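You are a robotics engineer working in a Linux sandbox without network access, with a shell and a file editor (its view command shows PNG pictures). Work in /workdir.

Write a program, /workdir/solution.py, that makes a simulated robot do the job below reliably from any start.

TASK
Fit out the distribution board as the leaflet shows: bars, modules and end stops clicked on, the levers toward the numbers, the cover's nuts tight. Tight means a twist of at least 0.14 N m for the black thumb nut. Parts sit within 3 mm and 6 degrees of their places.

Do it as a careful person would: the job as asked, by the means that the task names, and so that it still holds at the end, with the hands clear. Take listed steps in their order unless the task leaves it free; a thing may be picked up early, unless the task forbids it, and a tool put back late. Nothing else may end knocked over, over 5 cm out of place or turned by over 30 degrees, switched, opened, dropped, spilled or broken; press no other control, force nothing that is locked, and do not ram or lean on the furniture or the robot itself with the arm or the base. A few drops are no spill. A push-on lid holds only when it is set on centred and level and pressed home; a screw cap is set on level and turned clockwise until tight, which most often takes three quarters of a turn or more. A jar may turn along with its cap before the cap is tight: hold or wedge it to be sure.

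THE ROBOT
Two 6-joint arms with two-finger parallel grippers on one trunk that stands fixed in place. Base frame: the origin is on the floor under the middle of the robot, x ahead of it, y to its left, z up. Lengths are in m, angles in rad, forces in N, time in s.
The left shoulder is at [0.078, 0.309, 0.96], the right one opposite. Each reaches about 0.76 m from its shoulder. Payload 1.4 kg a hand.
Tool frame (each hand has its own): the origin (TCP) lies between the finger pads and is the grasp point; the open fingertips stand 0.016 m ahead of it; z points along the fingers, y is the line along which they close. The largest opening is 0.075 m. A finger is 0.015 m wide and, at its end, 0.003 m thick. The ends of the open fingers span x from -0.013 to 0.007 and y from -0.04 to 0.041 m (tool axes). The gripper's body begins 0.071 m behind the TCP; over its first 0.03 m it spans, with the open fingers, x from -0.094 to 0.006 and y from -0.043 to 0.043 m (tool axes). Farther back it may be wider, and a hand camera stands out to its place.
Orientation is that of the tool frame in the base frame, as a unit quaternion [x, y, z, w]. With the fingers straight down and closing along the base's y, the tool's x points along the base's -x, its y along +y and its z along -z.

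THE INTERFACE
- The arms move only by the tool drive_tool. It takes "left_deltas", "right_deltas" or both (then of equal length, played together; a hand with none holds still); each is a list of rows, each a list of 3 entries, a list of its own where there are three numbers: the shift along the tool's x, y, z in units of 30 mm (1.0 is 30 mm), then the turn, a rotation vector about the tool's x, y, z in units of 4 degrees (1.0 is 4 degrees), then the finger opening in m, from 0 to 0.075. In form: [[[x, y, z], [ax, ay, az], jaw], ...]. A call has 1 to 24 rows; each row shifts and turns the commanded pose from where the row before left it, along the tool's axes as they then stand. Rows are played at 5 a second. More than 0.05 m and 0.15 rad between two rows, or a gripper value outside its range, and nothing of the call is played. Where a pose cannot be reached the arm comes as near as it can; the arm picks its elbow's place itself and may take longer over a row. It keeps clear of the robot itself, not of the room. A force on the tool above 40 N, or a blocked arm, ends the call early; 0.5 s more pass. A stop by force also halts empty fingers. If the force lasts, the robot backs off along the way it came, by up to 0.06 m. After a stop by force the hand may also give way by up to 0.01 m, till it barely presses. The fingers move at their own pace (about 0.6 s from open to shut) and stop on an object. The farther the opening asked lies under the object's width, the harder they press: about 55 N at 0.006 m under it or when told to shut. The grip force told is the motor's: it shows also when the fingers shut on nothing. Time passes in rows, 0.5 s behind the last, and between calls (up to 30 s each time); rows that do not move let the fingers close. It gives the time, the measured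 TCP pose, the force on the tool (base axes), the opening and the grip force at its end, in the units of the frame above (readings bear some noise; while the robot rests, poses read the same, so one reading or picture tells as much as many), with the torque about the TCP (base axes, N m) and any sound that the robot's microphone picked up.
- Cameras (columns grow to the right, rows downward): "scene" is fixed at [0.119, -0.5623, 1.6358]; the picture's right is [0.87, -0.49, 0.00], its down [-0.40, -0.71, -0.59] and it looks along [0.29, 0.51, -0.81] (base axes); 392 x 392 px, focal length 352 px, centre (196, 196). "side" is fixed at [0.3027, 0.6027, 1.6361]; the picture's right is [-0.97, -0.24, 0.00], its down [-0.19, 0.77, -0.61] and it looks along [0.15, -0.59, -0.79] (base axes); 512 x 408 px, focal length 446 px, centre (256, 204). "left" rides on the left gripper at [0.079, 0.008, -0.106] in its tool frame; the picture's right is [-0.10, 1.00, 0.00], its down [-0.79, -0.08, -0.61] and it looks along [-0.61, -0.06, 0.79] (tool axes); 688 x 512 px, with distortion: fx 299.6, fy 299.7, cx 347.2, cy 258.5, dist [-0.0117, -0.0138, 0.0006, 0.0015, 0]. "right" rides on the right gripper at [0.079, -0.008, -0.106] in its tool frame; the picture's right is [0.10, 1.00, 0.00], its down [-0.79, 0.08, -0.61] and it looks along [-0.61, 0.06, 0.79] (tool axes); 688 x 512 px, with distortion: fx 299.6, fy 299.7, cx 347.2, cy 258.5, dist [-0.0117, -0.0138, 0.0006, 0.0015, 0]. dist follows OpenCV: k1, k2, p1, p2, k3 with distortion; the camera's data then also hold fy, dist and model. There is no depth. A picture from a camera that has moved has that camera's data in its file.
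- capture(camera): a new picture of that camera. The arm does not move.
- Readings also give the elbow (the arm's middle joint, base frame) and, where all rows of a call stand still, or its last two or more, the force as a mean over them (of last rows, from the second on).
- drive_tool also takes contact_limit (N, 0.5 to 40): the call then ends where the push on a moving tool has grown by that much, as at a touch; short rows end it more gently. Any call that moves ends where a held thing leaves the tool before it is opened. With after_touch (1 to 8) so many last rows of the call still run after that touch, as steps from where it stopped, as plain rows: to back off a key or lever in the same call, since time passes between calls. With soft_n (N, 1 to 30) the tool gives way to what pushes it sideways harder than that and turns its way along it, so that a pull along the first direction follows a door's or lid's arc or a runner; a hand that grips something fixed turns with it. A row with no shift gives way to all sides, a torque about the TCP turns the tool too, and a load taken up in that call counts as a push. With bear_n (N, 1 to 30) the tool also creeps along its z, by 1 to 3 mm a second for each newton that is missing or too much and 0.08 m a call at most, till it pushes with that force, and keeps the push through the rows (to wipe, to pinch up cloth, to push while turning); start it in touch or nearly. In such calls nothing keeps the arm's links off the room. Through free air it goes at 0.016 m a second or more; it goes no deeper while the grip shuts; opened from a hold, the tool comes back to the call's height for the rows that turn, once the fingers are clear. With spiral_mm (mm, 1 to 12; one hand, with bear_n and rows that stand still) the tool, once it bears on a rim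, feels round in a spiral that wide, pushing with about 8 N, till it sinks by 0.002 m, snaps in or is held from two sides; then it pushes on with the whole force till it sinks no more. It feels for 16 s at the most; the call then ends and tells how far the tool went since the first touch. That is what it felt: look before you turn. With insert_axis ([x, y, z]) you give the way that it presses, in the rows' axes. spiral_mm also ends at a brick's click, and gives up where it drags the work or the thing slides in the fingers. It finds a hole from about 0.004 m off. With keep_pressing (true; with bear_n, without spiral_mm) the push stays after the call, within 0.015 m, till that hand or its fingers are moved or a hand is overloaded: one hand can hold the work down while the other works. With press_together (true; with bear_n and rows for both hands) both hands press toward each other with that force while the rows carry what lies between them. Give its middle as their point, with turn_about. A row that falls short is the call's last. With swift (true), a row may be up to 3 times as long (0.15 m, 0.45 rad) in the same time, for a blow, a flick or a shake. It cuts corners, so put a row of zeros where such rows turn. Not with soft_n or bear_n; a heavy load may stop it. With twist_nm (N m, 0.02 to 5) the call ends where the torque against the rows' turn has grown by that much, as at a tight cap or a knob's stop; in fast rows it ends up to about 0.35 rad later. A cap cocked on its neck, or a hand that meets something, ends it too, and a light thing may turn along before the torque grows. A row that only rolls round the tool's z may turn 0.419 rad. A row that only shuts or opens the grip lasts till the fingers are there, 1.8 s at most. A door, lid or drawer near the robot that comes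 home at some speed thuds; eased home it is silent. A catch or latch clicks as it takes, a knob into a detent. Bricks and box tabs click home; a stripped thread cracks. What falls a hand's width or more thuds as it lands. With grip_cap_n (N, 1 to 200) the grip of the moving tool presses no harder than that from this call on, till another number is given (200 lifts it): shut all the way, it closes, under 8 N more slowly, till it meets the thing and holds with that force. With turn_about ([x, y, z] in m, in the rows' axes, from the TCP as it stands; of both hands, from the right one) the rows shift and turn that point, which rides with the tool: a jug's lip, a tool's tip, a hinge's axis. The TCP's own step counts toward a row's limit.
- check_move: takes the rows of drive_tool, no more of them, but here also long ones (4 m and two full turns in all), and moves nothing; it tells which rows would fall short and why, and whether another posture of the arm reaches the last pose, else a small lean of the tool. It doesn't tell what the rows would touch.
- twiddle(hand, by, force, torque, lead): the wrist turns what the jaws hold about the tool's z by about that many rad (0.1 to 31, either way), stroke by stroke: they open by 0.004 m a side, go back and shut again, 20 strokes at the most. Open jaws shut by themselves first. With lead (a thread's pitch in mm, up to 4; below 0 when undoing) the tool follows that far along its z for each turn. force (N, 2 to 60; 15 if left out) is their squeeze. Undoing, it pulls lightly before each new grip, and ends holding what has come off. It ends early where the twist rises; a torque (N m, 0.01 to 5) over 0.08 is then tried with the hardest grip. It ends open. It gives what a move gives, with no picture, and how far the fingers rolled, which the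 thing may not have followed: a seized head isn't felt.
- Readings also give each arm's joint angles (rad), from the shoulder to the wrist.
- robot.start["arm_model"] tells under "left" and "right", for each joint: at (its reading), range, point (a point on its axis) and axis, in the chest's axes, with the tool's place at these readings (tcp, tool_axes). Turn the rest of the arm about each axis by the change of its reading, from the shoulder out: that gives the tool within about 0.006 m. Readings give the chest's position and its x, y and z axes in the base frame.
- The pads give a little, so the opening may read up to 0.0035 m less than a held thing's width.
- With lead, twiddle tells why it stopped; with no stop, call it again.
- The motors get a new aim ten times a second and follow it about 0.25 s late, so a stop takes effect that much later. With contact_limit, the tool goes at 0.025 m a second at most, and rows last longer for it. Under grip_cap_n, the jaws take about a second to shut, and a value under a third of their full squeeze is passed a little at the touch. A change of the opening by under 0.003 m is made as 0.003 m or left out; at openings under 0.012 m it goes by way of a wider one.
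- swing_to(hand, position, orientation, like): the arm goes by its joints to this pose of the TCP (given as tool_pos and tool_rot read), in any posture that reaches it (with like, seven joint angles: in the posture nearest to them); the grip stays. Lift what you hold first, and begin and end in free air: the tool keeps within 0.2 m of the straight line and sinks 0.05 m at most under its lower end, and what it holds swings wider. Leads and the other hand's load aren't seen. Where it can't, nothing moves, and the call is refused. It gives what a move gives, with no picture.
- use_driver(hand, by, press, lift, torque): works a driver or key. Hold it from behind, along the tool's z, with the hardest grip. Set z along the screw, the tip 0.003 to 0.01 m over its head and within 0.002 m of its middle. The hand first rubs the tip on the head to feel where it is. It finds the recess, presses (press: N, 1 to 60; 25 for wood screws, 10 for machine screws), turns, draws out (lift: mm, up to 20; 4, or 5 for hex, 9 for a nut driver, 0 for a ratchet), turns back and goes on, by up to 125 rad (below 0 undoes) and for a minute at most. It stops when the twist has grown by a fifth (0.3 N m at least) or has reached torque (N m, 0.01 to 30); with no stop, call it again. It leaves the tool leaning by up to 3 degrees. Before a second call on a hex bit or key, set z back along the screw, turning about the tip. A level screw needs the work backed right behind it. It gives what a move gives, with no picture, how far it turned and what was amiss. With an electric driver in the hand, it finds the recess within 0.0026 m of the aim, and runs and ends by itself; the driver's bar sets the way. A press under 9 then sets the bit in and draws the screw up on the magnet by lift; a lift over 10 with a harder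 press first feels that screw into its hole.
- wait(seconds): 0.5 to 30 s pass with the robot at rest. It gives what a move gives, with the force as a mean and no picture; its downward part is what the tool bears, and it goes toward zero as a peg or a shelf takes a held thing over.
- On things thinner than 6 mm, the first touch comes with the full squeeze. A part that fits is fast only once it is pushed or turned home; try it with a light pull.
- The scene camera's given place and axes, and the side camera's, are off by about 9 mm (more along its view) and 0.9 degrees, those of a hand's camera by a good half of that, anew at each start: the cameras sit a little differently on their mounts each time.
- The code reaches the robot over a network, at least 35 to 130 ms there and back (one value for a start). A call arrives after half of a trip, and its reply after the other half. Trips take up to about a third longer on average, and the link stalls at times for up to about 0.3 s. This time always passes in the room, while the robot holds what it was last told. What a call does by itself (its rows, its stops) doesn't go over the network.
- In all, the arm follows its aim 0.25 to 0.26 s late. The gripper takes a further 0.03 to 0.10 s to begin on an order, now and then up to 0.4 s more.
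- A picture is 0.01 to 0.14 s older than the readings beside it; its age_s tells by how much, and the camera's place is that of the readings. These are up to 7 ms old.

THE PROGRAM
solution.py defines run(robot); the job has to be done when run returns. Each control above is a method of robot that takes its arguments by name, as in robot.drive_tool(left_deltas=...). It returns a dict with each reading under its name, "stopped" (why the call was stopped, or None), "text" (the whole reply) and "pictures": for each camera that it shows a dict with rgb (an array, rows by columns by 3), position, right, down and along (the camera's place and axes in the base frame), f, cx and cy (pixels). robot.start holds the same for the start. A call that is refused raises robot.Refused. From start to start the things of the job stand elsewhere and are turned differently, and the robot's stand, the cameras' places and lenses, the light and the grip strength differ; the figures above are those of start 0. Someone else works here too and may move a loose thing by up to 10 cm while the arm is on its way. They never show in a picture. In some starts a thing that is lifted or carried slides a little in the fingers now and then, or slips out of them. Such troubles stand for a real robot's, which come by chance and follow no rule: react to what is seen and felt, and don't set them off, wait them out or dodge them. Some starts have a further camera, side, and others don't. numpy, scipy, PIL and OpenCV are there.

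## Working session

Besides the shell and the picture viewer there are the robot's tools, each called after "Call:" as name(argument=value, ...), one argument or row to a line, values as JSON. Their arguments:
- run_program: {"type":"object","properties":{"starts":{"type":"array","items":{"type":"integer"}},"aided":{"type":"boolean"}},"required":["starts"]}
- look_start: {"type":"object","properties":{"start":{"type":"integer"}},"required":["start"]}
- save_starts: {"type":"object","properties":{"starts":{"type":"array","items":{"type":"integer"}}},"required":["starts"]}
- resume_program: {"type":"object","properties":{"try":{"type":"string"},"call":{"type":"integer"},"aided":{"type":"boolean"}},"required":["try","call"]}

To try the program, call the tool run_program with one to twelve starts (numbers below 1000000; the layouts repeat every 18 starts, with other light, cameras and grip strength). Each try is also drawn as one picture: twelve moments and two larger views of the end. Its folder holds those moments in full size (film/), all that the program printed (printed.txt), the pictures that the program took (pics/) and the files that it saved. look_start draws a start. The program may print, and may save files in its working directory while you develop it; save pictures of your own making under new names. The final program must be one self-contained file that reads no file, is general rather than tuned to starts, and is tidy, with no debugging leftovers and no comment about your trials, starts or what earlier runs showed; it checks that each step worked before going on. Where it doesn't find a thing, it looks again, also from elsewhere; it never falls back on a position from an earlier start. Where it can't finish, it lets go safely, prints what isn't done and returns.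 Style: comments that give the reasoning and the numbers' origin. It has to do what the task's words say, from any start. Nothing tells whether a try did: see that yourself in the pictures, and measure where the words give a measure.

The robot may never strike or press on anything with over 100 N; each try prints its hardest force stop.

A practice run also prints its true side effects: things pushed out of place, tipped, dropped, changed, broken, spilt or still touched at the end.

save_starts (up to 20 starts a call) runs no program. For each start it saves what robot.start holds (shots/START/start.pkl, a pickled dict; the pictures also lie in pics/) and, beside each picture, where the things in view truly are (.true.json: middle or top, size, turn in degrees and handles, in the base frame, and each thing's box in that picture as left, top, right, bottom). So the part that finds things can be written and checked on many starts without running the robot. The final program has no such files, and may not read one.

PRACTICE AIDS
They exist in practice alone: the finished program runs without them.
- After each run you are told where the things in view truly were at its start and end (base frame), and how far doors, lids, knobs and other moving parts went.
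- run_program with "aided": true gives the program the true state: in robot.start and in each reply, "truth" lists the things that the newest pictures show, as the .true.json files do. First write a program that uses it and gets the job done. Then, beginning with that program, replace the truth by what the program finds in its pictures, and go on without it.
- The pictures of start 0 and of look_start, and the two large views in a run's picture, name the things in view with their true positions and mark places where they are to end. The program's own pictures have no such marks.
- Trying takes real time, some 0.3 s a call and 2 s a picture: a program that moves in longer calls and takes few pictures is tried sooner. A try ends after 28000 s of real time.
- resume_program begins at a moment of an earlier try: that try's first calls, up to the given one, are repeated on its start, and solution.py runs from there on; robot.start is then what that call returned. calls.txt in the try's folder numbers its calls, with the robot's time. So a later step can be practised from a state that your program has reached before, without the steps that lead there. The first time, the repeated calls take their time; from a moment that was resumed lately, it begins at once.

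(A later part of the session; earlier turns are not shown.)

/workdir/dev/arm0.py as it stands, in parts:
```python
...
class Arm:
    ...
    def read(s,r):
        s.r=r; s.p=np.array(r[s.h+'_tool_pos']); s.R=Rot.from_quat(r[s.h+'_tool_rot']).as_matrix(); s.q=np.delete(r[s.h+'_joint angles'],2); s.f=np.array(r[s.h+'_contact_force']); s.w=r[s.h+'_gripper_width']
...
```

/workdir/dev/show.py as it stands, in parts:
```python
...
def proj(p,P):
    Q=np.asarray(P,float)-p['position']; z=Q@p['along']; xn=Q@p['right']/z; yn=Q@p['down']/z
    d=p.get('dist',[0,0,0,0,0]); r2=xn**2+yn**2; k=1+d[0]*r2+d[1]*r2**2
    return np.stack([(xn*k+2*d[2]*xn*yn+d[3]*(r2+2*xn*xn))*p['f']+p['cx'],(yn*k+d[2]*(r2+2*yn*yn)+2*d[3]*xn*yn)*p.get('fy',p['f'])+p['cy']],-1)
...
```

```bash
mkdir -p /workdir/src; cd /workdir; cat > src/a_geom.py <<'E'
import math

import cv2
import numpy as np
from scipy.spatial import ConvexHull
from scipy.spatial.transform import Rotation

cv2.setNumThreads(1)
MM = 1e-3
DEG = math.pi / 180
X, Y, Z = np.eye(3)


# ---------------------------------------------------------------------------
# Poses (4 x 4 matrices). A twist is [shift, rotation vector] about a pivot.
# ---------------------------------------------------------------------------
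def rx(a):
    c, s = math.cos(a), math.sin(a)
    return np.array([[1.0, 0, 0], [0, c, -s], [0, s, c]])


def ry(a):
    c, s = math.cos(a), math.sin(a)
    return np.array([[c, 0, s], [0, 1.0, 0], [-s, 0, c]])


def rz(a):
    c, s = math.cos(a), math.sin(a)
    return np.array([[c, -s, 0], [s, c, 0], [0, 0, 1.0]])


def skew(v):
    return np.array([[0, -v[2], v[1]], [v[2], 0, -v[0]], [-v[1], v[0], 0.0]])


def cross(a, b):
    return np.array([a[1] * b[2] - a[2] * b[1], a[2] * b[0] - a[0] * b[2], a[0] * b[1] - a[1] * b[0]])


def norm(v):
    return math.sqrt(float(np.dot(v, v)))


def unit(v):
    return np.asarray(v, float) / max(norm(v), 1e-12)


def rot(v):
    a = norm(v)
    if a < 1e-12:
        return np.eye(3)
    k = skew(np.asarray(v) / a)
    return np.eye(3) + math.sin(a) * k + (1 - math.cos(a)) * k @ k


def rotvec(R):
    v = 0.5 * np.array([R[2, 1] - R[1, 2], R[0, 2] - R[2, 0], R[1, 0] - R[0, 1]])
    s, c = norm(v), 0.5 * (np.trace(R) - 1)
    if c < -0.9:
        return Rotation.from_matrix(R).as_rotvec()
    return v * (math.atan2(s, c) / s) if s > 1e-12 else v


def pose(p=(0, 0, 0), R=None):
    T = np.eye(4)
    T[:3, 3] = p
    if R is not None:
        T[:3, :3] = R
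    return T


def inv(T):
    return pose(-T[:3, :3].T @ T[:3, 3], T[:3, :3].T)


def apply(T, P):
    return np.asarray(P) @ T[:3, :3].T + T[:3, 3]


def shifted(T, d):
    return pose(T[:3, 3] + d, T[:3, :3])


def twisted(T, twist, pivot=None):
    pivot = T[:3, 3] if pivot is None else pivot
    Q = rot(twist[3:])
    return pose(pivot + Q @ (T[:3, 3] - pivot) + twist[:3], Q @ T[:3, :3])


def twist_between(A, B):
    """The twist about A's origin that takes A to B."""
    return np.concatenate([B[:3, 3] - A[:3, 3], rotvec(B[:3, :3] @ A[:3, :3].T)])


def blend(A, B, s):
    return twisted(A, s * twist_between(A, B))


def frame(y, z):
    """The rotation with the given y and z axes."""
    return np.column_stack([cross(y, z), y, z])


def heading(T, axis=0):
    return math.atan2(T[1, axis], T[0, axis])
E
cat > src/b_solids.py <<'E'


# ---------------------------------------------------------------------------
# Shapes. Every thing is a set of convex solids, which serve for predicting
# its edges in a picture and for keeping clear of it.
# ---------------------------------------------------------------------------
# Rough colours in even light. Only the direction of the step from one colour
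# to the next is used, so a colour cast does not matter.
COLOURS = {
    "wood": (165, 122, 72), "plastic": (200, 197, 189), "paper": (222, 220, 214), "rail": (150, 153, 158),
    "slot": (70, 70, 72), "black": (36, 36, 36), "grey": (108, 110, 112), "rib": (88, 92, 100),
    "red": (180, 38, 32), "yellow": (215, 170, 42), "blue": (48, 86, 170), "green": (50, 148, 68),
    "orange": (215, 95, 30), "copper": (185, 88, 38), "brass": (175, 140, 50), "steel": (170, 170, 170),
    "tab": (135, 138, 145), "stand": (150, 108, 66), "finger": (52, 52, 52), "unknown": (128, 128, 128),
}
PAINT = {name: i for i, name in enumerate(COLOURS)}
PALETTE = np.array(list(COLOURS.values()), float)


class Solid:
    """The convex hull of some points (given in mm, kept in m)."""

    def __init__(self, points, paint, print_only=False, smooth=False):
        self.corners = np.array(points, float) * MM
        self.paint, self.print_only, self.smooth = PAINT[paint], print_only, smooth
        planes = ConvexHull(self.corners / MM).equations
        self.planes = planes[np.unique(np.round(planes, 4) + 0.0, axis=0, return_index=True)[1]] * [1, 1, 1, MM]

    def edges(self):
        on = np.abs(self.corners @ self.planes[:, :3].T + self.planes[:, 3]) < 1e-7
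        shared = on.T.astype(int) @ on
        for i, j in zip(*np.nonzero(np.triu(shared, 1) == 2)):
            a, b = self.corners[on[:, i] & on[:, j]]
            # A print has no thickness to speak of: its outline is that of its top.
            if not self.print_only or min(a[2], b[2]) > self.corners[:, 2].max() - 1e-7:
                yield a, b, i, j


def box(xs, ys, zs, paint, print_only=False):
    return Solid([(x, y, z) for x in xs for y in ys for z in zs], paint, print_only)


def decal(xs, ys, z, paint, layer=1):
    return box(xs, ys, (z - 0.01, z + 0.02 * layer), paint, True)


def rod(x, y, radius, zs, paint, sides=12, print_only=False):
    ring = [(x + radius * math.cos(a), y + radius * math.sin(a)) for a in np.arange(sides) * 2 * math.pi / sides]
    return Solid([(u, v, z) for u, v in ring for z in zs], paint, print_only, True)


class Shape:
    def __init__(self, solids, spacing=3.0):
        self.solids = solids
        self.planes = np.vstack([s.planes for s in solids]).astype(np.float32)
        self.first = np.cumsum([0] + [len(s.planes) for s in solids])[:-1]
        self.paints = np.array([s.paint for s in solids])
        corners = np.vstack([s.corners for s in solids])
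        self.low, self.high = corners.min(0), corners.max(0)
        self.lows = np.array([s.corners.min(0) for s in solids], np.float32)
        self.highs = np.array([s.corners.max(0) for s in solids], np.float32)
        self.middle, self.radius = (self.low + self.high) / 2, norm(self.high - self.low) / 2
        self.corners = np.vstack([s.corners for s in solids if not s.print_only])
        points, tangents, source = [], [], []
        for k, s in enumerate(solids):
            for a, b, i, j in s.edges():
                length = norm(b - a) / MM
                if length < (1.0 if s.smooth else 1.9):
                    continue
                # Long edges get their samples farther apart: they would outvote the short ones.
                n = max(1, round(length / (spacing * max(1.0, math.sqrt(length / 40)))))
                for f in (np.arange(n) + 0.5) / n:
                    points.append(a + f * (b - a))
                    tangents.append(unit(b - a))
                    source.append((k, i, j))
        points = np.array(points)
        outside = self.depth(points) > -0.2 * MM
        self.points, self.tangents, self.source = points[outside], np.array(tangents)[outside], np.array(source)[outside]

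    def depth(self, P):
        """Signed distance of points to the shape (negative inside; a little short near edges)."""
        d = np.asarray(P, np.float32) @ self.planes[:, :3].T + self.planes[:, 3]
        return np.maximum.reduceat(d, self.first, axis=1).min(1)

    def cast(self, origin, rays):
        """Distance, paint and normal where the rays first meet the shape."""
        slope = rays.astype(np.float32) @ self.planes[:, :3].T
        slope[slope == 0] = 1e-9
        t = -(self.planes[:, :3] @ origin.astype(np.float32) + self.planes[:, 3]) / slope
        entering = np.where(slope < 0, t, np.float32(-np.inf))
        near = np.maximum.reduceat(entering, self.first, axis=1)
        far = np.minimum.reduceat(np.where(slope < 0, np.float32(np.inf), t), self.first, axis=1)
        near[(near > far) | (near < 0)] = np.inf
        k = near.argmin(1)
        dist = near[np.arange(len(k)), k]
        face = (entering == dist[:, None]).argmax(1)
        return dist, self.paints[k], self.planes[face, :3]


class Body:
    """A shape at a pose."""

    def __init__(self, shape, T):
        self.shape, self.T = shape, T

    def middle(self):
        return apply(self.T, self.shape.middle)


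def cast(bodies, origin, rays, table):
    """What unit rays from one point meet first: distance, paint, normal and the body's index (-1: the table)."""
    normal = np.tile(table[:3, 2], (len(rays), 1))
    dist = ((table[:3, 3] - origin) @ table[:3, 2]) / np.minimum(rays @ table[:3, 2], -1e-3)
    paint, owner = np.full(len(rays), PAINT["wood"]), np.full(len(rays), -1)
    for k, body in enumerate(bodies):
        R, shape = body.T[:3, :3], body.shape
        o, d = (origin - body.T[:3, 3]) @ R, rays @ R
        d[d == 0] = 1e-9
        a, b = (shape.low - 1e-4 - o) / d, (shape.high + 1e-4 - o) / d
        enter, leave = np.minimum(a, b).max(1), np.maximum(a, b).min(1)
        chosen = np.nonzero((enter <= leave) & (leave > 0) & (enter < dist))[0]
        for i in range(0, len(chosen), 1500):
            sel = chosen[i:i + 1500]
            t, p, n = shape.cast(o, d[sel])
            hit = t < dist[sel] + 1e-4 * (owner[sel] < 0)
            sel = sel[hit]
            dist[sel], paint[sel], normal[sel], owner[sel] = t[hit], p[hit], n[hit] @ R.T, k
    return dist, paint, normal, owner
E
cat > src/d_vision.py <<'E'


# ---------------------------------------------------------------------------
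# Fitting shapes to the edges of a picture
# ---------------------------------------------------------------------------
# Steps of log colour are split into brightness and two hues. Shadows and wood
# grain change mostly the brightness, so the hues count for more.
TO_FEATURES = np.array([[1 / 3, 1 / 3, 1 / 3], [1.6, -1.6, 0], [0.8, 0.8, -1.6]])
DARK = 14.0  # grey levels added before taking logarithms, about the grain of a dark patch


class View:
    """A picture with the camera's lens and its believed pose."""

    def __init__(self, picture, T):
        self.rgb = np.asarray(picture["rgb"])
        self.smooth = cv2.GaussianBlur(self.rgb.astype(np.float32), (0, 0), 0.7)
        self.f = np.array([picture["f"], picture.get("fy", picture["f"])], float)
        # The given centre counts from the picture's corner, pixel indices from the first pixel's middle.
        self.centre = np.array([picture["cx"], picture["cy"]], float) - 0.5
        self.k = np.array(picture.get("dist", np.zeros(5)), float)
        self.size = np.array(self.rgb.shape[1::-1])
        self.T = T
        self.hand = []  # bodies that ride with the camera

    def distort(self, xy):
        x, y, k = xy[..., 0], xy[..., 1], self.k
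        r2 = np.minimum(x * x + y * y, 4.0)
        s = 1 + r2 * (k[0] + r2 * (k[1] + r2 * k[4]))
        return np.stack([x * s + 2 * k[2] * x * y + k[3] * (r2 + 2 * x * x),
                         y * s + k[2] * (r2 + 2 * y * y) + 2 * k[3] * x * y], -1)

    def project(self, P):
        Q = (P - self.T[:3, 3]) @ self.T[:3, :3]
        return self.distort(Q[..., :2] / np.maximum(Q[..., 2:], 1e-3)) * self.f + self.centre

    def rays(self, uv):
        goal = (np.asarray(uv, float) - self.centre) / self.f
        xy = goal.copy()
        for _ in range(5):
            xy += goal - self.distort(xy)
        d = np.concatenate([xy, np.ones(xy.shape[:-1] + (1,))], -1) @ self.T[:3, :3].T
        return d / np.linalg.norm(d, axis=-1, keepdims=True)

    def inside(self, uv, border=3):
        return ((uv >= border) & (uv <= self.size - 1 - border)).all(-1)

    def sample(self, uv, image=None):
        uv = np.asarray(uv, np.float32)
        return cv2.remap(self.smooth if image is None else image, uv[..., 0], uv[..., 1], cv2.INTER_LINEAR,
                         borderMode=cv2.BORDER_REPLICATE)


class Edges:
    """The samples of some bodies' edges that should show in a view, with the colour step expected at each."""

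    def __init__(self, view, bodies, others, table, limit=450):
        P = np.vstack([apply(b.T, b.shape.points) for b in bodies])
        tangent = np.vstack([b.shape.tangents @ b.T[:3, :3].T for b in bodies])
        self.index = np.arange(len(P))
        eye = view.T[:3, 3]
        ray = P - eye
        reach = np.linalg.norm(ray, axis=1)
        ray /= reach[:, None]
        side = np.cross(ray, tangent)
        sine = np.linalg.norm(side, axis=1)
        keep = np.nonzero(view.inside(view.project(P), 5) & (sine > 0.25) & (ray @ view.T[:3, 2] > 0.3))[0]
        if len(keep) > 4 * limit:
            keep = keep[np.random.default_rng(0).permutation(len(keep))[:4 * limit]]
        P, tangent, ray, reach, side = P[keep], tangent[keep], ray[keep], reach[keep], side[keep] / sine[keep, None]
        n = len(P)
        # Look half a pixel to either side of each sample.
        both = np.vstack([ray - side * 0.5 / view.f[0], ray + side * 0.5 / view.f[0]])
        dist, paint, normal, owner = cast(list(bodies) + list(others) + view.hand, eye, both, table)
        dist, paint, owner = dist.reshape(2, n), paint.reshape(2, n), owner.reshape(2, n)
        normal = normal.reshape(2, n, 3)
        slack = 1.0 * MM + 0.006 * reach
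        mine = (owner >= 0) & (owner < len(bodies)) & (np.abs(dist - reach) < slack)
        visible = mine.any(0) & (dist.min(0) > reach - slack) & (paint != PAINT["unknown"]).all(0)
        # Light comes mostly from above, so tops are brighter than sides.
        shade = 0.68 + 0.32 * (normal @ table[:3, 2])
        look = np.log(PALETTE[paint] * shade[..., None] + DARK) @ TO_FEATURES.T
        step = look[1] - look[0]
        same = paint[0] == paint[1]
        corner = (np.einsum("ij,ij->i", normal[0], normal[1]) < 0.6) | (np.abs(dist[0] - dist[1]) > 3 * slack)
        size = np.linalg.norm(step, axis=1)
        # Where only the lighting tells two faces apart, or one is shiny, either may be the brighter.
        shiny = np.isin(paint, [PAINT["rail"], PAINT["steel"]]).any(0) & (paint != PAINT["slot"]).all(0)
        self.unsigned = (size < 0.2) | shiny & (np.linalg.norm(step[:, 1:], axis=1) < 0.3)
        step[self.unsigned] = (0.15, 0, 0)
        chosen = np.nonzero(visible & (corner | ~same))[0]
        if len(chosen) > limit:
            chosen = chosen[np.random.default_rng(0).permutation(len(chosen))[:limit]]
        self.index, self.unsigned, self.step = keep[chosen], self.unsigned[chosen], step[chosen]
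        self.P, self.side, self.tangent = P[chosen], side[chosen], tangent[chosen]
        self.paint = paint[:, chosen]
        self.size = np.linalg.norm(self.step, axis=1)
        self.weight = np.where(same[chosen] | self.unsigned, 0.4, 1.0)

    def __len__(self):
        return len(self.P)

    def in_picture(self, view, P):
        """Pixels of the samples, the edges' normals there and pixels per metre across them."""
        uv = view.project(P)
        along = view.project(P + 1e-4 * self.tangent) - uv
        along /= np.linalg.norm(along, axis=1, keepdims=True) + 1e-12
        normal = np.stack([-along[:, 1], along[:, 0]], 1)
        gain = np.einsum("ij,ij->i", view.project(P + 1e-4 * self.side) - uv, normal) / 1e-4
        return uv, normal * np.sign(gain)[:, None], np.abs(gain)

    def strength(self, change):
        """How well measured steps of log colour (samples along the first axis) agree with the expected ones, -1 to 1."""
        shape = (len(self),) + (1,) * (change.ndim - 2)
        direction = (self.step / self.size[:, None]) @ TO_FEATURES
        s = np.einsum("i...k,ik->i...", change, direction.astype(np.float32))
        s = np.where(self.unsigned.reshape(shape), np.abs(s), s)
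        return s / (np.abs(s) + (0.06 + 0.22 * self.size).reshape(shape))

    def measure(self, view, P, span):
        """Look across each edge for the step: offsets in pixels, their strengths, and the pixels per metre."""
        uv, normal, gain = self.in_picture(view, P)
        offsets = np.arange(-math.ceil(span) - 2, math.ceil(span) + 2.01, 0.5)
        line = uv[:, None] + offsets[:, None] * normal[:, None]
        along = normal[:, None, ::-1] * (1.1, -1.1)
        colour = (view.sample(line) + view.sample(line + along) + view.sample(line - along)) / 3
        logs = np.log(colour + DARK)
        score = self.strength(logs[:, 6:] - logs[:, :-6])
        offsets = offsets[3:-3]
        peak = (score[:, 1:-1] >= score[:, :-2]) & (score[:, 1:-1] > score[:, 2:])
        k = np.where(peak, score[:, 1:-1] * np.exp(-0.5 * (offsets[1:-1] / (0.8 * span)) ** 2), -1).argmax(1) + 1
        rows = np.arange(len(k))
        found = np.where(peak[rows, k - 1] & view.inside(uv), np.maximum(score[rows, k], 0), 0)
        # Logarithms would pull a blurred edge toward its dark side: place it by the plain colours.
        jump = colour[rows, k + 6] - colour[rows, k]
        slope = np.einsum("ijk,ik->ij", colour[:, 2:] - colour[:, :-2], jump)
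        window = k[:, None] + np.arange(0, 5)
        window = np.clip(window + (slope[rows[:, None], window].argmax(1) - 2)[:, None], 0, slope.shape[1] - 1)
        mass = slope[rows[:, None], window]
        mass = np.maximum(mass - 0.9 * np.maximum(mass.min(1, keepdims=True), 0), 0) + 1e-9
        place = (mass * window).sum(1) / mass.sum(1)
        return offsets[0] + 0.5 * (place - 2), found, gain


class Fit:
    """A rigid correction of some bodies: the move, its covariance about the pivot, and how well the edges agree."""

    def __init__(self, move, pivot, covariance, score, count):
        self.move, self.pivot, self.covariance, self.score, self.count = move, pivot, covariance, score, count


def coarse_search(view, edges, pivot, prior):
    """Try moves drawn from the prior, narrowing on the best; gives the twist whose edges agree best."""
    pick = np.random.default_rng(1).permutation(len(edges))[:140]
    few = object.__new__(Edges)
    few.__dict__ = {name: (value if name == "paint" else value[pick]) for name, value in edges.__dict__.items()}
    uv, normal, _ = few.in_picture(view, few.P)
    arm = few.P - pivot
    moves = [np.tile(e, (len(arm), 1)) for e in np.eye(3)] + [np.cross(e, arm) for e in np.eye(3)]
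    flow = np.stack([(view.project(few.P + 1e-4 * m) - uv) / 1e-4 for m in moves], -1)
    # Modes of the prior, scaled so that a unit of each moves the picture by one pixel.
    root = np.linalg.cholesky(prior + 1e-14 * np.eye(6))
    _, spread, modes = np.linalg.svd(flow.reshape(-1, 6) @ root / math.sqrt(len(arm)), full_matrices=False)
    basis = root @ modes.T / spread
    if spread[0] < 1.5:
        return np.zeros(6)
    rng = np.random.default_rng(2)
    best = np.zeros((1, 6))
    for width, blur, count in ((1e9, 2.0, 900), (5.0, 1.5, 500), (2.5, 1.0, 300)):
        if width > 1e8 and spread[0] < 5:
            continue
        tries = best[rng.integers(len(best), size=count)]
        tries[len(best):] += rng.normal(size=(count - len(best), 6)) * np.minimum(1.2 * spread, width)
        tries[:len(best)] = best
        at = uv[:, None] + np.einsum("ijk,nk->inj", flow @ basis, tries)
        logs = view.logs(blur)
        reach = (1.3 * blur + 0.5) * normal[:, None]
        change = view.sample(at + reach, logs) - view.sample(at - reach, logs)
        score = (few.strength(change) * view.inside(at, 1)).T @ few.weight / few.weight.sum()
        score -= 0.01 * ((tries / spread) ** 2).sum(1)
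        best = tries[np.argsort(-score)[:8]]
    return basis @ best[0]


def view_logs(self, blur):
    cache = self.__dict__.setdefault("blurred", {})
    if blur not in cache:
        cache[blur] = np.log(cv2.GaussianBlur(self.smooth, (0, 0), blur) + DARK)
    return cache[blur]


View.logs = view_logs


def fit(view, bodies, others, table, pivot, prior, carry=False, search=True):
    """Move the bodies as one so that their edges match the picture.

    prior is the covariance of the twist about the pivot. With carry, the doubt lies in the camera's pose, so the
    other bodies and the table move along.
    """
    twist = np.zeros(6)
    information = np.linalg.inv(prior + 1e-14 * np.eye(6))
    covariance, score, edges = prior, 0.0, []
    for stage, spans in enumerate(((), (5, 3.5), (2.5, 2, 2))):
        if stage == 0 and not search:
            continue
        move = twisted(np.eye(4), twist, pivot)
        around = [Body(b.shape, move @ b.T) for b in others] if carry else others
        edges = Edges(view, [Body(b.shape, move @ b.T) for b in bodies], around, move @ table if carry else table)
        if len(edges) < 8:
            return Fit(np.eye(4), pivot, prior, 0.0, len(edges))
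        if stage == 0:
            twist = coarse_search(view, edges, pivot, prior)
        home = apply(inv(move), edges.P)
        for span in spans:
            P = apply(twisted(np.eye(4), twist, pivot), home)
            offset, found, gain = edges.measure(view, P, span)
            J = np.hstack([edges.side, np.cross(P - pivot - twist[:3], edges.side)]) * gain[:, None]
            step = np.zeros(6)
            for _ in range(4):
                # Errors of 0.6 px, shared by neighbouring samples, so that many count as at most 60.
                w = edges.weight * found ** 2 / (1 + ((offset - J @ step) / (0.3 * span)) ** 2) ** 2
                w *= 2.5 / 0.6 ** 2 * min(1.0, 60 / max(w.sum() * 2.5, 1))
                covariance = np.linalg.inv(J.T @ (J * w[:, None]) + information)
                step = covariance @ (J.T @ (w * offset) - information @ twist)
            twist = twist + step
            agree = np.minimum(found / 0.5, 1) * np.exp(-0.5 * ((offset - J @ step) / 0.9) ** 2)
            score = float(agree @ edges.weight / edges.weight.sum())
    return Fit(twisted(np.eye(4), twist, pivot), pivot, covariance, score, len(edges))


def spread(shift, turn, about=None, pivot=None):
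    """Covariance of a twist about the pivot, from standard deviations (mm, degrees) of one about another point."""
    S = np.diag(np.concatenate([np.broadcast_to(shift, 3) * MM, np.broadcast_to(turn, 3) * DEG]) ** 2)
    return S if about is None else moved_covariance(S, about, pivot)


def moved_covariance(S, about, pivot):
    A = np.eye(6)
    A[:3, 3:] = -skew(pivot - about)
    return A @ S @ A.T
E
cat > dev/dv.py <<'E'
"""development helpers"""
import sys,pickle,glob,os,time
for _f in sorted(glob.glob('/workdir/src/[a-y]_*.py')): exec(compile(open(_f).read(),_f,'exec'))
np.set_printoptions(precision=3,suppress=True,linewidth=170)
def cam_pose(p): 
    U,_,V=np.linalg.svd(np.column_stack([p['right'],p['down'],p['along']])); return pose(p['position'],U@V)
def grid(ims,n):
    ims=list(ims); h=max(i.shape[0] for i in ims); w=max(i.shape[1] for i in ims)
    ims=[cv2.copyMakeBorder(i,0,h-i.shape[0],0,w-i.shape[1],0) for i in ims]
    while len(ims)%n: ims.append(np.zeros_like(ims[0]))
    return np.vstack([np.hstack(ims[i:i+n]) for i in range(0,len(ims),n)])
def overlay(view,bodies,others,table,size=None,s=2,label='',pad=25,gamma=1.0,full=False):
    es=[Edges(view,[b],[o for o in list(bodies)+list(others) if o is not b],table,limit=3000) for b in bodies]
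    uv=np.vstack([view.project(e.P) for e in es])
    x0=y0=0; x1,y1=view.size
    if len(uv) and not full:
        x0,y0=np.maximum(uv.min(0)-pad,0).astype(int); x1,y1=np.minimum(uv.max(0)+pad,view.size).astype(int)
    if size: s=min(size[0]/(x1-x0),size[1]/(y1-y0))
    im=np.ascontiguousarray(view.rgb[y0:y1,x0:x1,::-1])
    if gamma!=1: im=(255*(im/255.)**gamma).astype('u1')
    im=cv2.resize(im,None,fx=s,fy=s,interpolation=cv2.INTER_CUBIC)
    for e in es:
        if not len(e): continue
        uv,n,_=e.in_picture(view,e.P)
        for u,m in zip(uv,n):
            c=(u-[x0,y0]+0.5)*s-0.5; t=np.array([-m[1],m[0]])*2
            cv2.line(im,tuple(np.round((c-t)*16).astype(int)),tuple(np.round((c+t)*16).astype(int)),(255,0,255),1,cv2.LINE_AA,4)
    im=np.ascontiguousarray(im[::-1,::-1]); cv2.putText(im,label,(3,14),0,0.5,(0,255,255),1); return im
def rectify(view,T,xr,yr,z,res,grid_mm=10):
    """picture on plane z of frame T; X up, Y left (mm)"""
    xs=np.arange(xr[1],xr[0],-res); ys=np.arange(yr[1],yr[0],-res)
    P=np.stack(np.broadcast_arrays(xs[:,None],ys[None,:],float(z)),-1)*MM
    uv=view.project(apply(T,P)).astype('f4'); im=cv2.remap(np.ascontiguousarray(view.rgb[...,::-1]),uv[...,0],uv[...,1],cv2.INTER_CUBIC)
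    if grid_mm:
      for x in range(int(np.ceil(xr[0]/grid_mm))*grid_mm,int(xr[1]),grid_mm):
        cv2.putText(im,str(x),(0,int((xr[1]-x)/res)+4),0,0.35,(0,255,255))
        for y in range(int(np.ceil(yr[0]/grid_mm))*grid_mm,int(yr[1]),grid_mm): cv2.circle(im,(int(round((yr[1]-y)/res)),int(round((xr[1]-x)/res))),1,(255,0,255),-1)
      for y in range(int(np.ceil(yr[0]/grid_mm))*grid_mm,int(yr[1]),grid_mm): cv2.putText(im,str(y),(int((yr[1]-y)/res)-8,10),0,0.35,(0,255,255))
    return im
def refit_planes(shape,items,table,fixed=(),iters=4,sig=1.5,verbose=True):
    """items: (view, T, others). Free offsets of all planes, with per-view poses. Prints changes."""
    nP=len(shape.planes); d=np.zeros(nP); tw=np.zeros((len(items),6))
    E=[Edges(v,[Body(shape,T)],o,(table if table is not None else T),limit=3000) for v,T,o in items]
    for it in range(iters):
        span=[4,3,2.5,2,2,2][it]; N=nP+6*len(items); rows=[];res=[];ws=[]
        for k,((v,T,o),e) in enumerate(zip(items,E)):
            src=shape.source[e.index]; i1=shape.first[src[:,0]]+src[:,1]; i2=shape.first[src[:,0]]+src[:,2]
            A=np.stack([shape.planes[i1,:3],shape.planes[i2,:3]],1).astype(float); Ai=T[:3,:3]@np.linalg.pinv(A)
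            P=e.P+Ai[:,:,0]*d[i1,None]+Ai[:,:,1]*d[i2,None]; P=apply(twisted(np.eye(4),tw[k],T[:3,3]),P)
            off,found,gain=e.measure(v,P,span); J=np.zeros((len(P),N)); r=np.arange(len(P))
            J[r,i1]=np.einsum('ij,ij->i',Ai[:,:,0],e.side)*gain; J[r,i2]=np.einsum('ij,ij->i',Ai[:,:,1],e.side)*gain
            J[:,nP+6*k:nP+6*k+6]=np.hstack([e.side,np.cross(P-T[:3,3],e.side)])*gain[:,None]
            rows.append(J); res.append(off); ws.append(found**2*e.weight*4)
        J=np.vstack(rows); r=np.concatenate(res); w0=np.concatenate(ws)
        pr=np.r_[np.full(nP,1/(sig*MM)**2),np.tile([1/.01**2]*3+[1/.03**2]*3,len(items))]
        for k,s in enumerate(shape.solids):
            sl=slice(shape.first[k],shape.first[k]+len(s.planes))
            if s.print_only: pr[sl][np.abs(s.planes[:,2])>.9]=1e10
        for k,n in fixed:
            s=shape.solids[k]; pr[shape.first[k]:shape.first[k]+len(s.planes)][np.abs(s.planes[:,:3]@n)>.9]=1e11
        x=np.r_[d,tw.ravel()]; st=np.zeros(N)
        for _ in range(4):
            w=w0/(1+((r-J@st)/(0.35*span))**2)**2; H=J.T@(J*w[:,None])+np.diag(pr); st=np.linalg.solve(H,J.T@(w*r)-pr*x)
        x+=st; d=x[:nP]; tw=x[nP:].reshape(-1,6)
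    sd=np.sqrt(np.diag(np.linalg.inv(H)))[:nP]; names=list(COLOURS)
    for k,s in enumerate(shape.solids):
        if s.smooth and len(s.planes)>8:
            sl=slice(shape.first[k],shape.first[k]+len(s.planes)); n=s.planes[:,:3]; m=np.abs(n[:,2])<.5
            W=1/sd[sl][m]; c=np.linalg.lstsq(np.c_[n[m,:2],np.ones(m.sum())]*W[:,None],d[sl][m]*W,rcond=None)[0]
            top=np.argmax(n[:,2]); print(k,names[s.paint],'rod centre',np.round((s.corners.mean(0)[:2]+c[:2])*1e3,1),'dr %.1f'%(c[2]*1e3),'top %.1f'%((s.corners[:,2].max()+d[sl][top])*1e3)); continue
        out=[]
        for ax in range(3):
            for sg in(-1,1):
                j=np.argmax(s.planes[:,ax]*sg); g=shape.first[k]+j
                out.append(('%6.1f'%(sg*(-s.planes[j,3]+d[g])*1e3))+('?' if sd[g]>0.6*MM else ' '))
        print('%2d %-8s'%(k,names[s.paint]),'x',out[0],out[1],'y',out[2],out[3],'z',out[4],out[5])
    return [twisted(T,t) for (v,T,o),t in zip(items,tw)]
E
cat > src/c_models.py <<'E'


def hand_bodies(T, jaw):
    return [Body(FINGER, T @ pose((0, jaw / 2, 0))), Body(FINGER2, T @ pose((0, -jaw / 2, 0))), Body(PALM, T)]


def finger(s):
    return Shape([Solid([(x, s * y, z) for x, y, z in pts], "unknown") for pts in (
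        [(7, -1, 18), (7, 4, 18), (-8, -1, 18), (-8, 4, 18), (7, -1, -72), (7, 27, -72), (7, 27, -46), (-64, -1, -44), (-64, 18, -44), (-64, -1, -72), (-64, 27, -72)],
        [(x, y, z) for x in (-96, 7) for y in (-1 if s > 0 else -35, 27) for z in (-58, -73)],
        [(x, y, z) for x in (-96, -50) for y in (-1, 27) for z in (-42, -73)])])


FINGER, FINGER2 = finger(1), finger(-1)
PALM = Shape([box((-96, 8), (-46, 46), (-110, -69), "unknown")])
E
cat > tmp/t.py <<'E'
exec(open('dev/dv.py').read())
L={l['n']:l for l in pickle.load(open('runs/005_start0/log.pkl','rb'))}
def mk(l):
    v=View(l['pic'],cam_pose(l['pic'])); v.hand=hand_bodies(pose(l['p'],l['R']),l['w']); return v
cols='red black yellow blue blue red green red green'.split(); ys=[108,72,36,18,0,-18,-36,-54,-72,-90]
S=[box((-80,80),(-146,146),(0,3),'plastic'),box((77,80),(-146,146),(3,22),'plastic'),box((-77,77),(143,146),(3,22),'plastic'),box((-77,77),(-146,-143),(3,22),'plastic'),box((-80,-77),(-146,146),(3,22),'plastic'),
 box((-17.5,17.5),(-120,120),(3,10.5),'rail')]+[decal((-53,-45),(a,b),3,c) for a,b,c in zip(ys[1:],ys,cols)]
sh=Shape(S,4); T0=pose((0.49,-0.035,0.74)); ims=[]
for n in ('base','baseSL','baseSR','baseR'):
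    v=mk(L[n]); T=T0
    for sg in (1,0.4,0.2):
        t=time.time(); f=fit(v,[Body(sh,T)],[],T,T[:3,3],spread(12*sg,2.5*sg),carry=True); T=f.move@T
        print(n,f.score,f.count,T[:3,3],rotvec(T[:3,:3])/DEG,time.time()-t)
    ims.append(overlay(v,[Body(sh,T)],[],T,(800,600),label=n))
cv2.imwrite('tmp/a.png',grid(ims,2))
E
python3 tmp/t.py
```

```text
base 0.724806441721094 342 [ 0.483 -0.051  0.746] [-2.393 -1.499  2.999] 0.07525968551635742
base 0.7261641513399433 344 [ 0.483 -0.051  0.745] [-2.412 -1.635  3.   ] 0.04620838165283203
base 0.7286357815219664 343 [ 0.483 -0.051  0.745] [-2.41  -1.656  3.001] 0.030211687088012695
baseSL 0.6502319578277513 431 [ 0.478 -0.036  0.739] [-1.947  1.253  1.736] 0.05940413475036621
baseSL 0.6532947713274025 430 [ 0.478 -0.036  0.739] [-1.975  1.321  1.739] 0.04967784881591797
baseSL 0.6538470440815808 430 [ 0.478 -0.036  0.739] [-1.978  1.328  1.74 ] 0.03133726119995117
baseSR 0.6443535404194223 411 [ 0.487 -0.037  0.743] [ 1.111 -1.9   -3.557] 0.057282447814941406
baseSR 0.6442650177679564 411 [ 0.487 -0.037  0.743] [ 1.133 -2.039 -3.569] 0.047298431396484375
baseSR 0.6449044575617418 411 [ 0.487 -0.037  0.743] [ 1.162 -2.027 -3.564] 0.031166791915893555
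baseR 0.6240577587361911 370 [ 0.497 -0.035  0.742] [ 0.915 -2.632 -4.433] 0.05377459526062012
baseR 0.6446289910472554 372 [ 0.497 -0.035  0.743] [ 0.958 -2.16  -4.429] 0.046102285385131836
baseR 0.6398886199160667 372 [ 0.497 -0.035  0.743] [ 0.958 -2.122 -4.431] 0.0290679931640625
```

View /workdir/tmp/a.png

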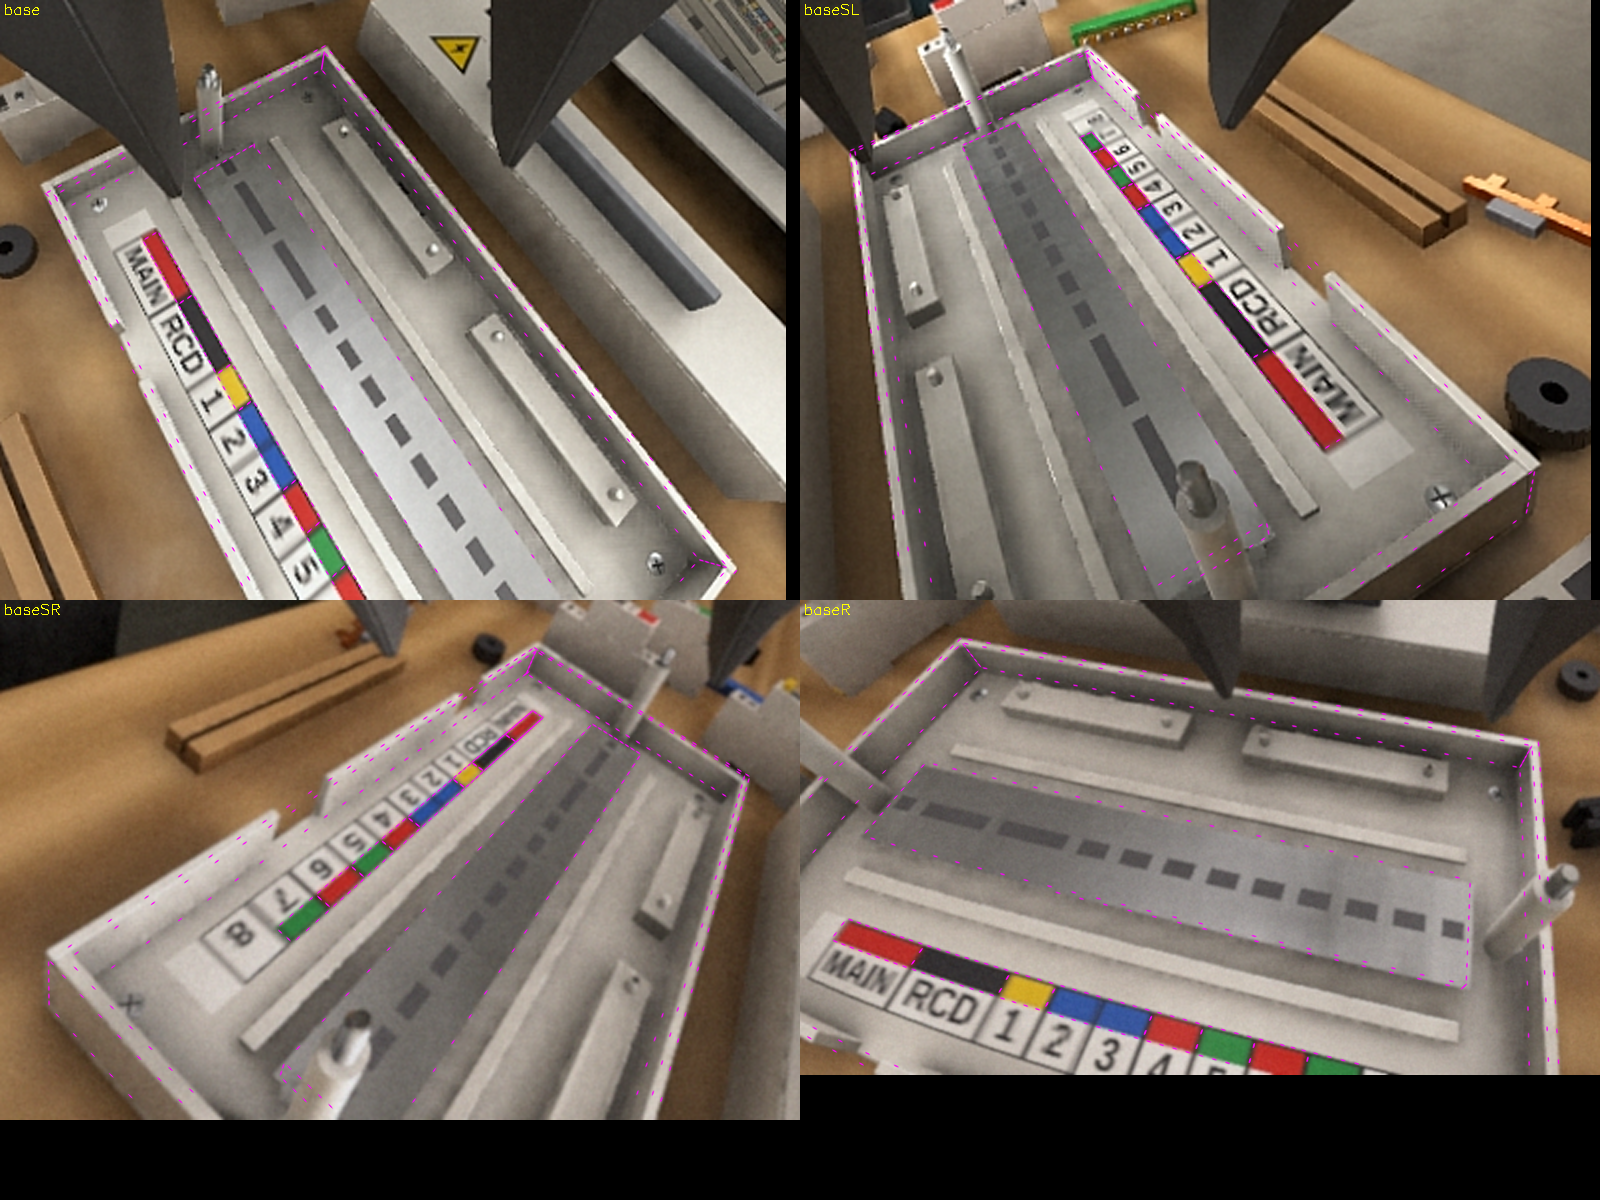

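```bash
cd /workdir; cat > tmp/t.py <<'E'
exec(open('dev/dv.py').read())
L={l['n']:l for l in pickle.load(open('runs/005_start0/log.pkl','rb'))}
def mk(l):
    v=View(l['pic'],cam_pose(l['pic'])); v.hand=hand_bodies(pose(l['p'],l['R']),l['w']); return v
cols='red black yellow blue blue red green red green'.split(); ys=[108,72,36,18,0,-18,-36,-54,-72,-90]
cells=[(119,109)]+list(zip(ys+[-108],ys[1:]+[-108]))[:10]+[(-109,-119)]
P='plastic'
S=[box((-80,80),(-146,146),(0,3),P),box((77,80),(-146,146),(3,24),P),box((-77,77),(143,146),(3,24),P),box((-77,77),(-146,-143),(3,24),P),
 box((-80,-77),(72,146),(3,24),P),box((-80,-77),(-48,48),(3,24),P),box((-80,-77),(-146,-72),(3,24),P),
 box((-17.5,17.5),(-119,119),(3,10.5),'rail'),box((25,30),(-114,114),(3,5),P),box((-30,-25),(-114,114),(3,5),P),
 box((54,68),(16,104),(3,11),P),box((54,68),(-104,-16),(3,11),P),rod(0,131,5,(3,62),P),rod(0,-131,5,(3,62),P),rod(0,131,3,(62,72),'steel'),rod(0,-131,3,(62,72),'steel')]
S+=[rod(61,y,2,(11,15),P,8) for y in (96,24,-24,-96)]
S+=[decal((-53,-45),(a,b),3,c) for a,b,c in zip(ys[1:],ys,cols)]
S+=[decal((-3,3),(b+(3 if a-b>12 else 1.5),a-(3 if a-b>12 else 1.5)),10.5,'slot') for a,b in cells]
sh=Shape(S,3); T0=pose((0.485,-0.035,0.74)); items=[]
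for n in ('base','baseSL','baseSR','baseR','baseL','baseF','holdR','postR','postL','nut','rest','rest2','bus2'):
    v=mk(L[n]); T=T0
    for sg in (1,0.3):
        f=fit(v,[Body(sh,T)],[],T,T[:3,3],spread(10*sg,2.5*sg),carry=True); T=f.move@T
    print(n,round(f.score,2),f.count,T[:3,3],rotvec(T[:3,:3])/DEG)
    if f.score>0.5: items.append((v,T,[]))
Ts=refit_planes(sh,items,None,fixed=[(k,Y) for k in range(20,29)],iters=5,sig=3)
ims=[rectify(items[k][0],Ts[k],(-90,90),(-155,155),z,0.2) for k,z in((0,11),(3,11))]
cv2.imwrite('tmp/a.png',grid(ims,1))
pickle.dump(Ts,open('tmp/Ts.pkl','wb'))
E
python3 tmp/t.py
```

```text
base 0.72 450 [ 0.483 -0.051  0.744] [-2.204 -0.652  3.027]
baseSL 0.68 450 [ 0.478 -0.036  0.738] [-2.165  2.138  1.733]
baseSR 0.63 450 [ 0.486 -0.039  0.742] [ 0.985  0.958 -3.58 ]
baseR 0.6 450 [ 0.498 -0.034  0.739] [ 0.741 -4.306 -4.467]
baseL 0.58 450 [ 0.485 -0.047  0.747] [-2.746  1.76   2.859]
baseF 0.65 450 [ 0.475 -0.041  0.725] [-2.525  4.153 -0.076]
holdR 0.56 450 [ 0.494 -0.029  0.743] [ 1.758 -2.25  -3.991]
postR 0.53 450 [ 0.471 -0.049  0.736] [-3.332  4.628  0.237]
postL 0.64 450 [ 0.478 -0.046  0.737] [-3.092  2.084  0.54 ]
nut 0.61 450 [ 0.479 -0.041  0.739] [-2.924  3.41   1.857]
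rest 0.7 450 [ 0.476 -0.041  0.737] [-2.297  3.21   2.606]
rest2 0.54 450 [ 0.478 -0.038  0.734] [-2.357  2.47   2.065]
bus2 0.68 414 [ 0.48  -0.034  0.727] [-2.671  2.18   1.315]
 0 plastic  x  -79.5    80.0? y -145.3   145.8  z   -0.6     2.7 
 1 plastic  x   75.8    79.8  y -145.4   145.8  z    2.4    24.5 
 2 plastic  x  -76.2?   75.2  y  141.8   145.8  z    3.1    24.7 
 3 plastic  x  -76.2    75.2  y -145.4  -141.5  z    2.9    24.6 
 4 plastic  x  -79.8   -76.0  y   72.7   145.9  z    3.3?   24.7 
 5 plastic  x  -79.7   -76.1  y  -47.0    47.6  z    3.4?   24.7 
 6 plastic  x  -79.8   -76.2  y -145.2   -72.2  z    3.3?   24.8 
 7 rail     x  -17.7    17.5  y -121.8   119.1  z    5.0    10.3 
 8 plastic  x   27.2    30.0? y -114.0?  113.8? z    1.5     5.3 
 9 plastic  x  -32.9   -26.8  y -114.0   114.2? z    2.8     5.6 
10 plastic  x   53.2    68.7  y   15.5   102.7  z    2.6    12.3 
11 plastic  x   53.2    68.6  y -101.1   -15.0  z    2.6    12.4 
12 plastic rod centre [ -0.  132.9] dr 0.7 top 61.2
13 plastic rod centre [  -0.  -132.6] dr 0.6 top 65.5
14 steel rod centre [ -0.4 130.6] dr 0.2 top 71.6
15 steel rod centre [   0.2 -132.1] dr 0.3 top 74.9
16 plastic rod centre [60.3 98. ] dr -1.1 top 15.5
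17 plastic rod centre [60.7 24.1] dr 0.3 top 17.8
18 plastic rod centre [ 60.4 -23.7] dr 0.2 top 18.0
19 plastic rod centre [ 60.5 -98.3] dr -0.8 top 16.5
20 red      x  -52.0   -44.1  y   72.0   108.0  z    3.0     3.0 
21 black    x  -52.0   -44.2  y   36.0    72.0  z    3.0     3.0 
22 yellow   x  -52.0   -44.1  y   18.0    36.0  z    3.0     3.0 
23 blue     x  -52.0   -44.1  y   -0.0    18.0  z    3.0     3.0 
24 blue     x  -52.0   -44.1  y  -18.0     0.0  z    3.0     3.0 
25 red      x  -52.0   -44.1  y  -36.0   -18.0  z    3.0     3.0 
26 green    x  -52.0   -44.1  y  -54.0   -36.0  z    3.0     3.0 
27 red      x  -51.9   -44.1  y  -72.0   -54.0  z    3.0     3.0 
28 green    x  -51.9   -44.1  y  -90.0   -72.0  z    3.0     3.0 
29 slot     x   -3.1     2.9  y  111.0   119.0  z   10.5    10.5 
30 slot     x   -3.1     2.9  y   75.1   105.0  z   10.5    10.5 
31 slot     x   -3.1     2.9  y   39.1    69.1  z   10.5    10.5 
32 slot     x   -3.1     2.9  y   21.2    33.2  z   10.5    10.5 
33 slot     x   -3.1     2.9  y    3.2    15.2  z   10.5    10.5 
34 slot     x   -3.1     2.9  y  -14.7    -2.8  z   10.5    10.5 
35 slot     x   -3.1     2.9  y  -32.7   -20.8  z   10.5    10.5 
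36 slot     x   -3.1     2.9  y  -50.7   -38.7  z   10.5    10.5 
37 slot     x   -3.1     2.8  y  -68.7   -56.7  z   10.5    10.5 
38 slot     x   -3.1     2.8  y  -86.6   -74.7  z   10.5    10.5 
39 slot     x   -3.0     2.8  y -104.5   -92.7  z   10.5    10.5 
40 slot     x   -3.0     2.9  y -118.4  -110.6  z   10.5    10.5 
```

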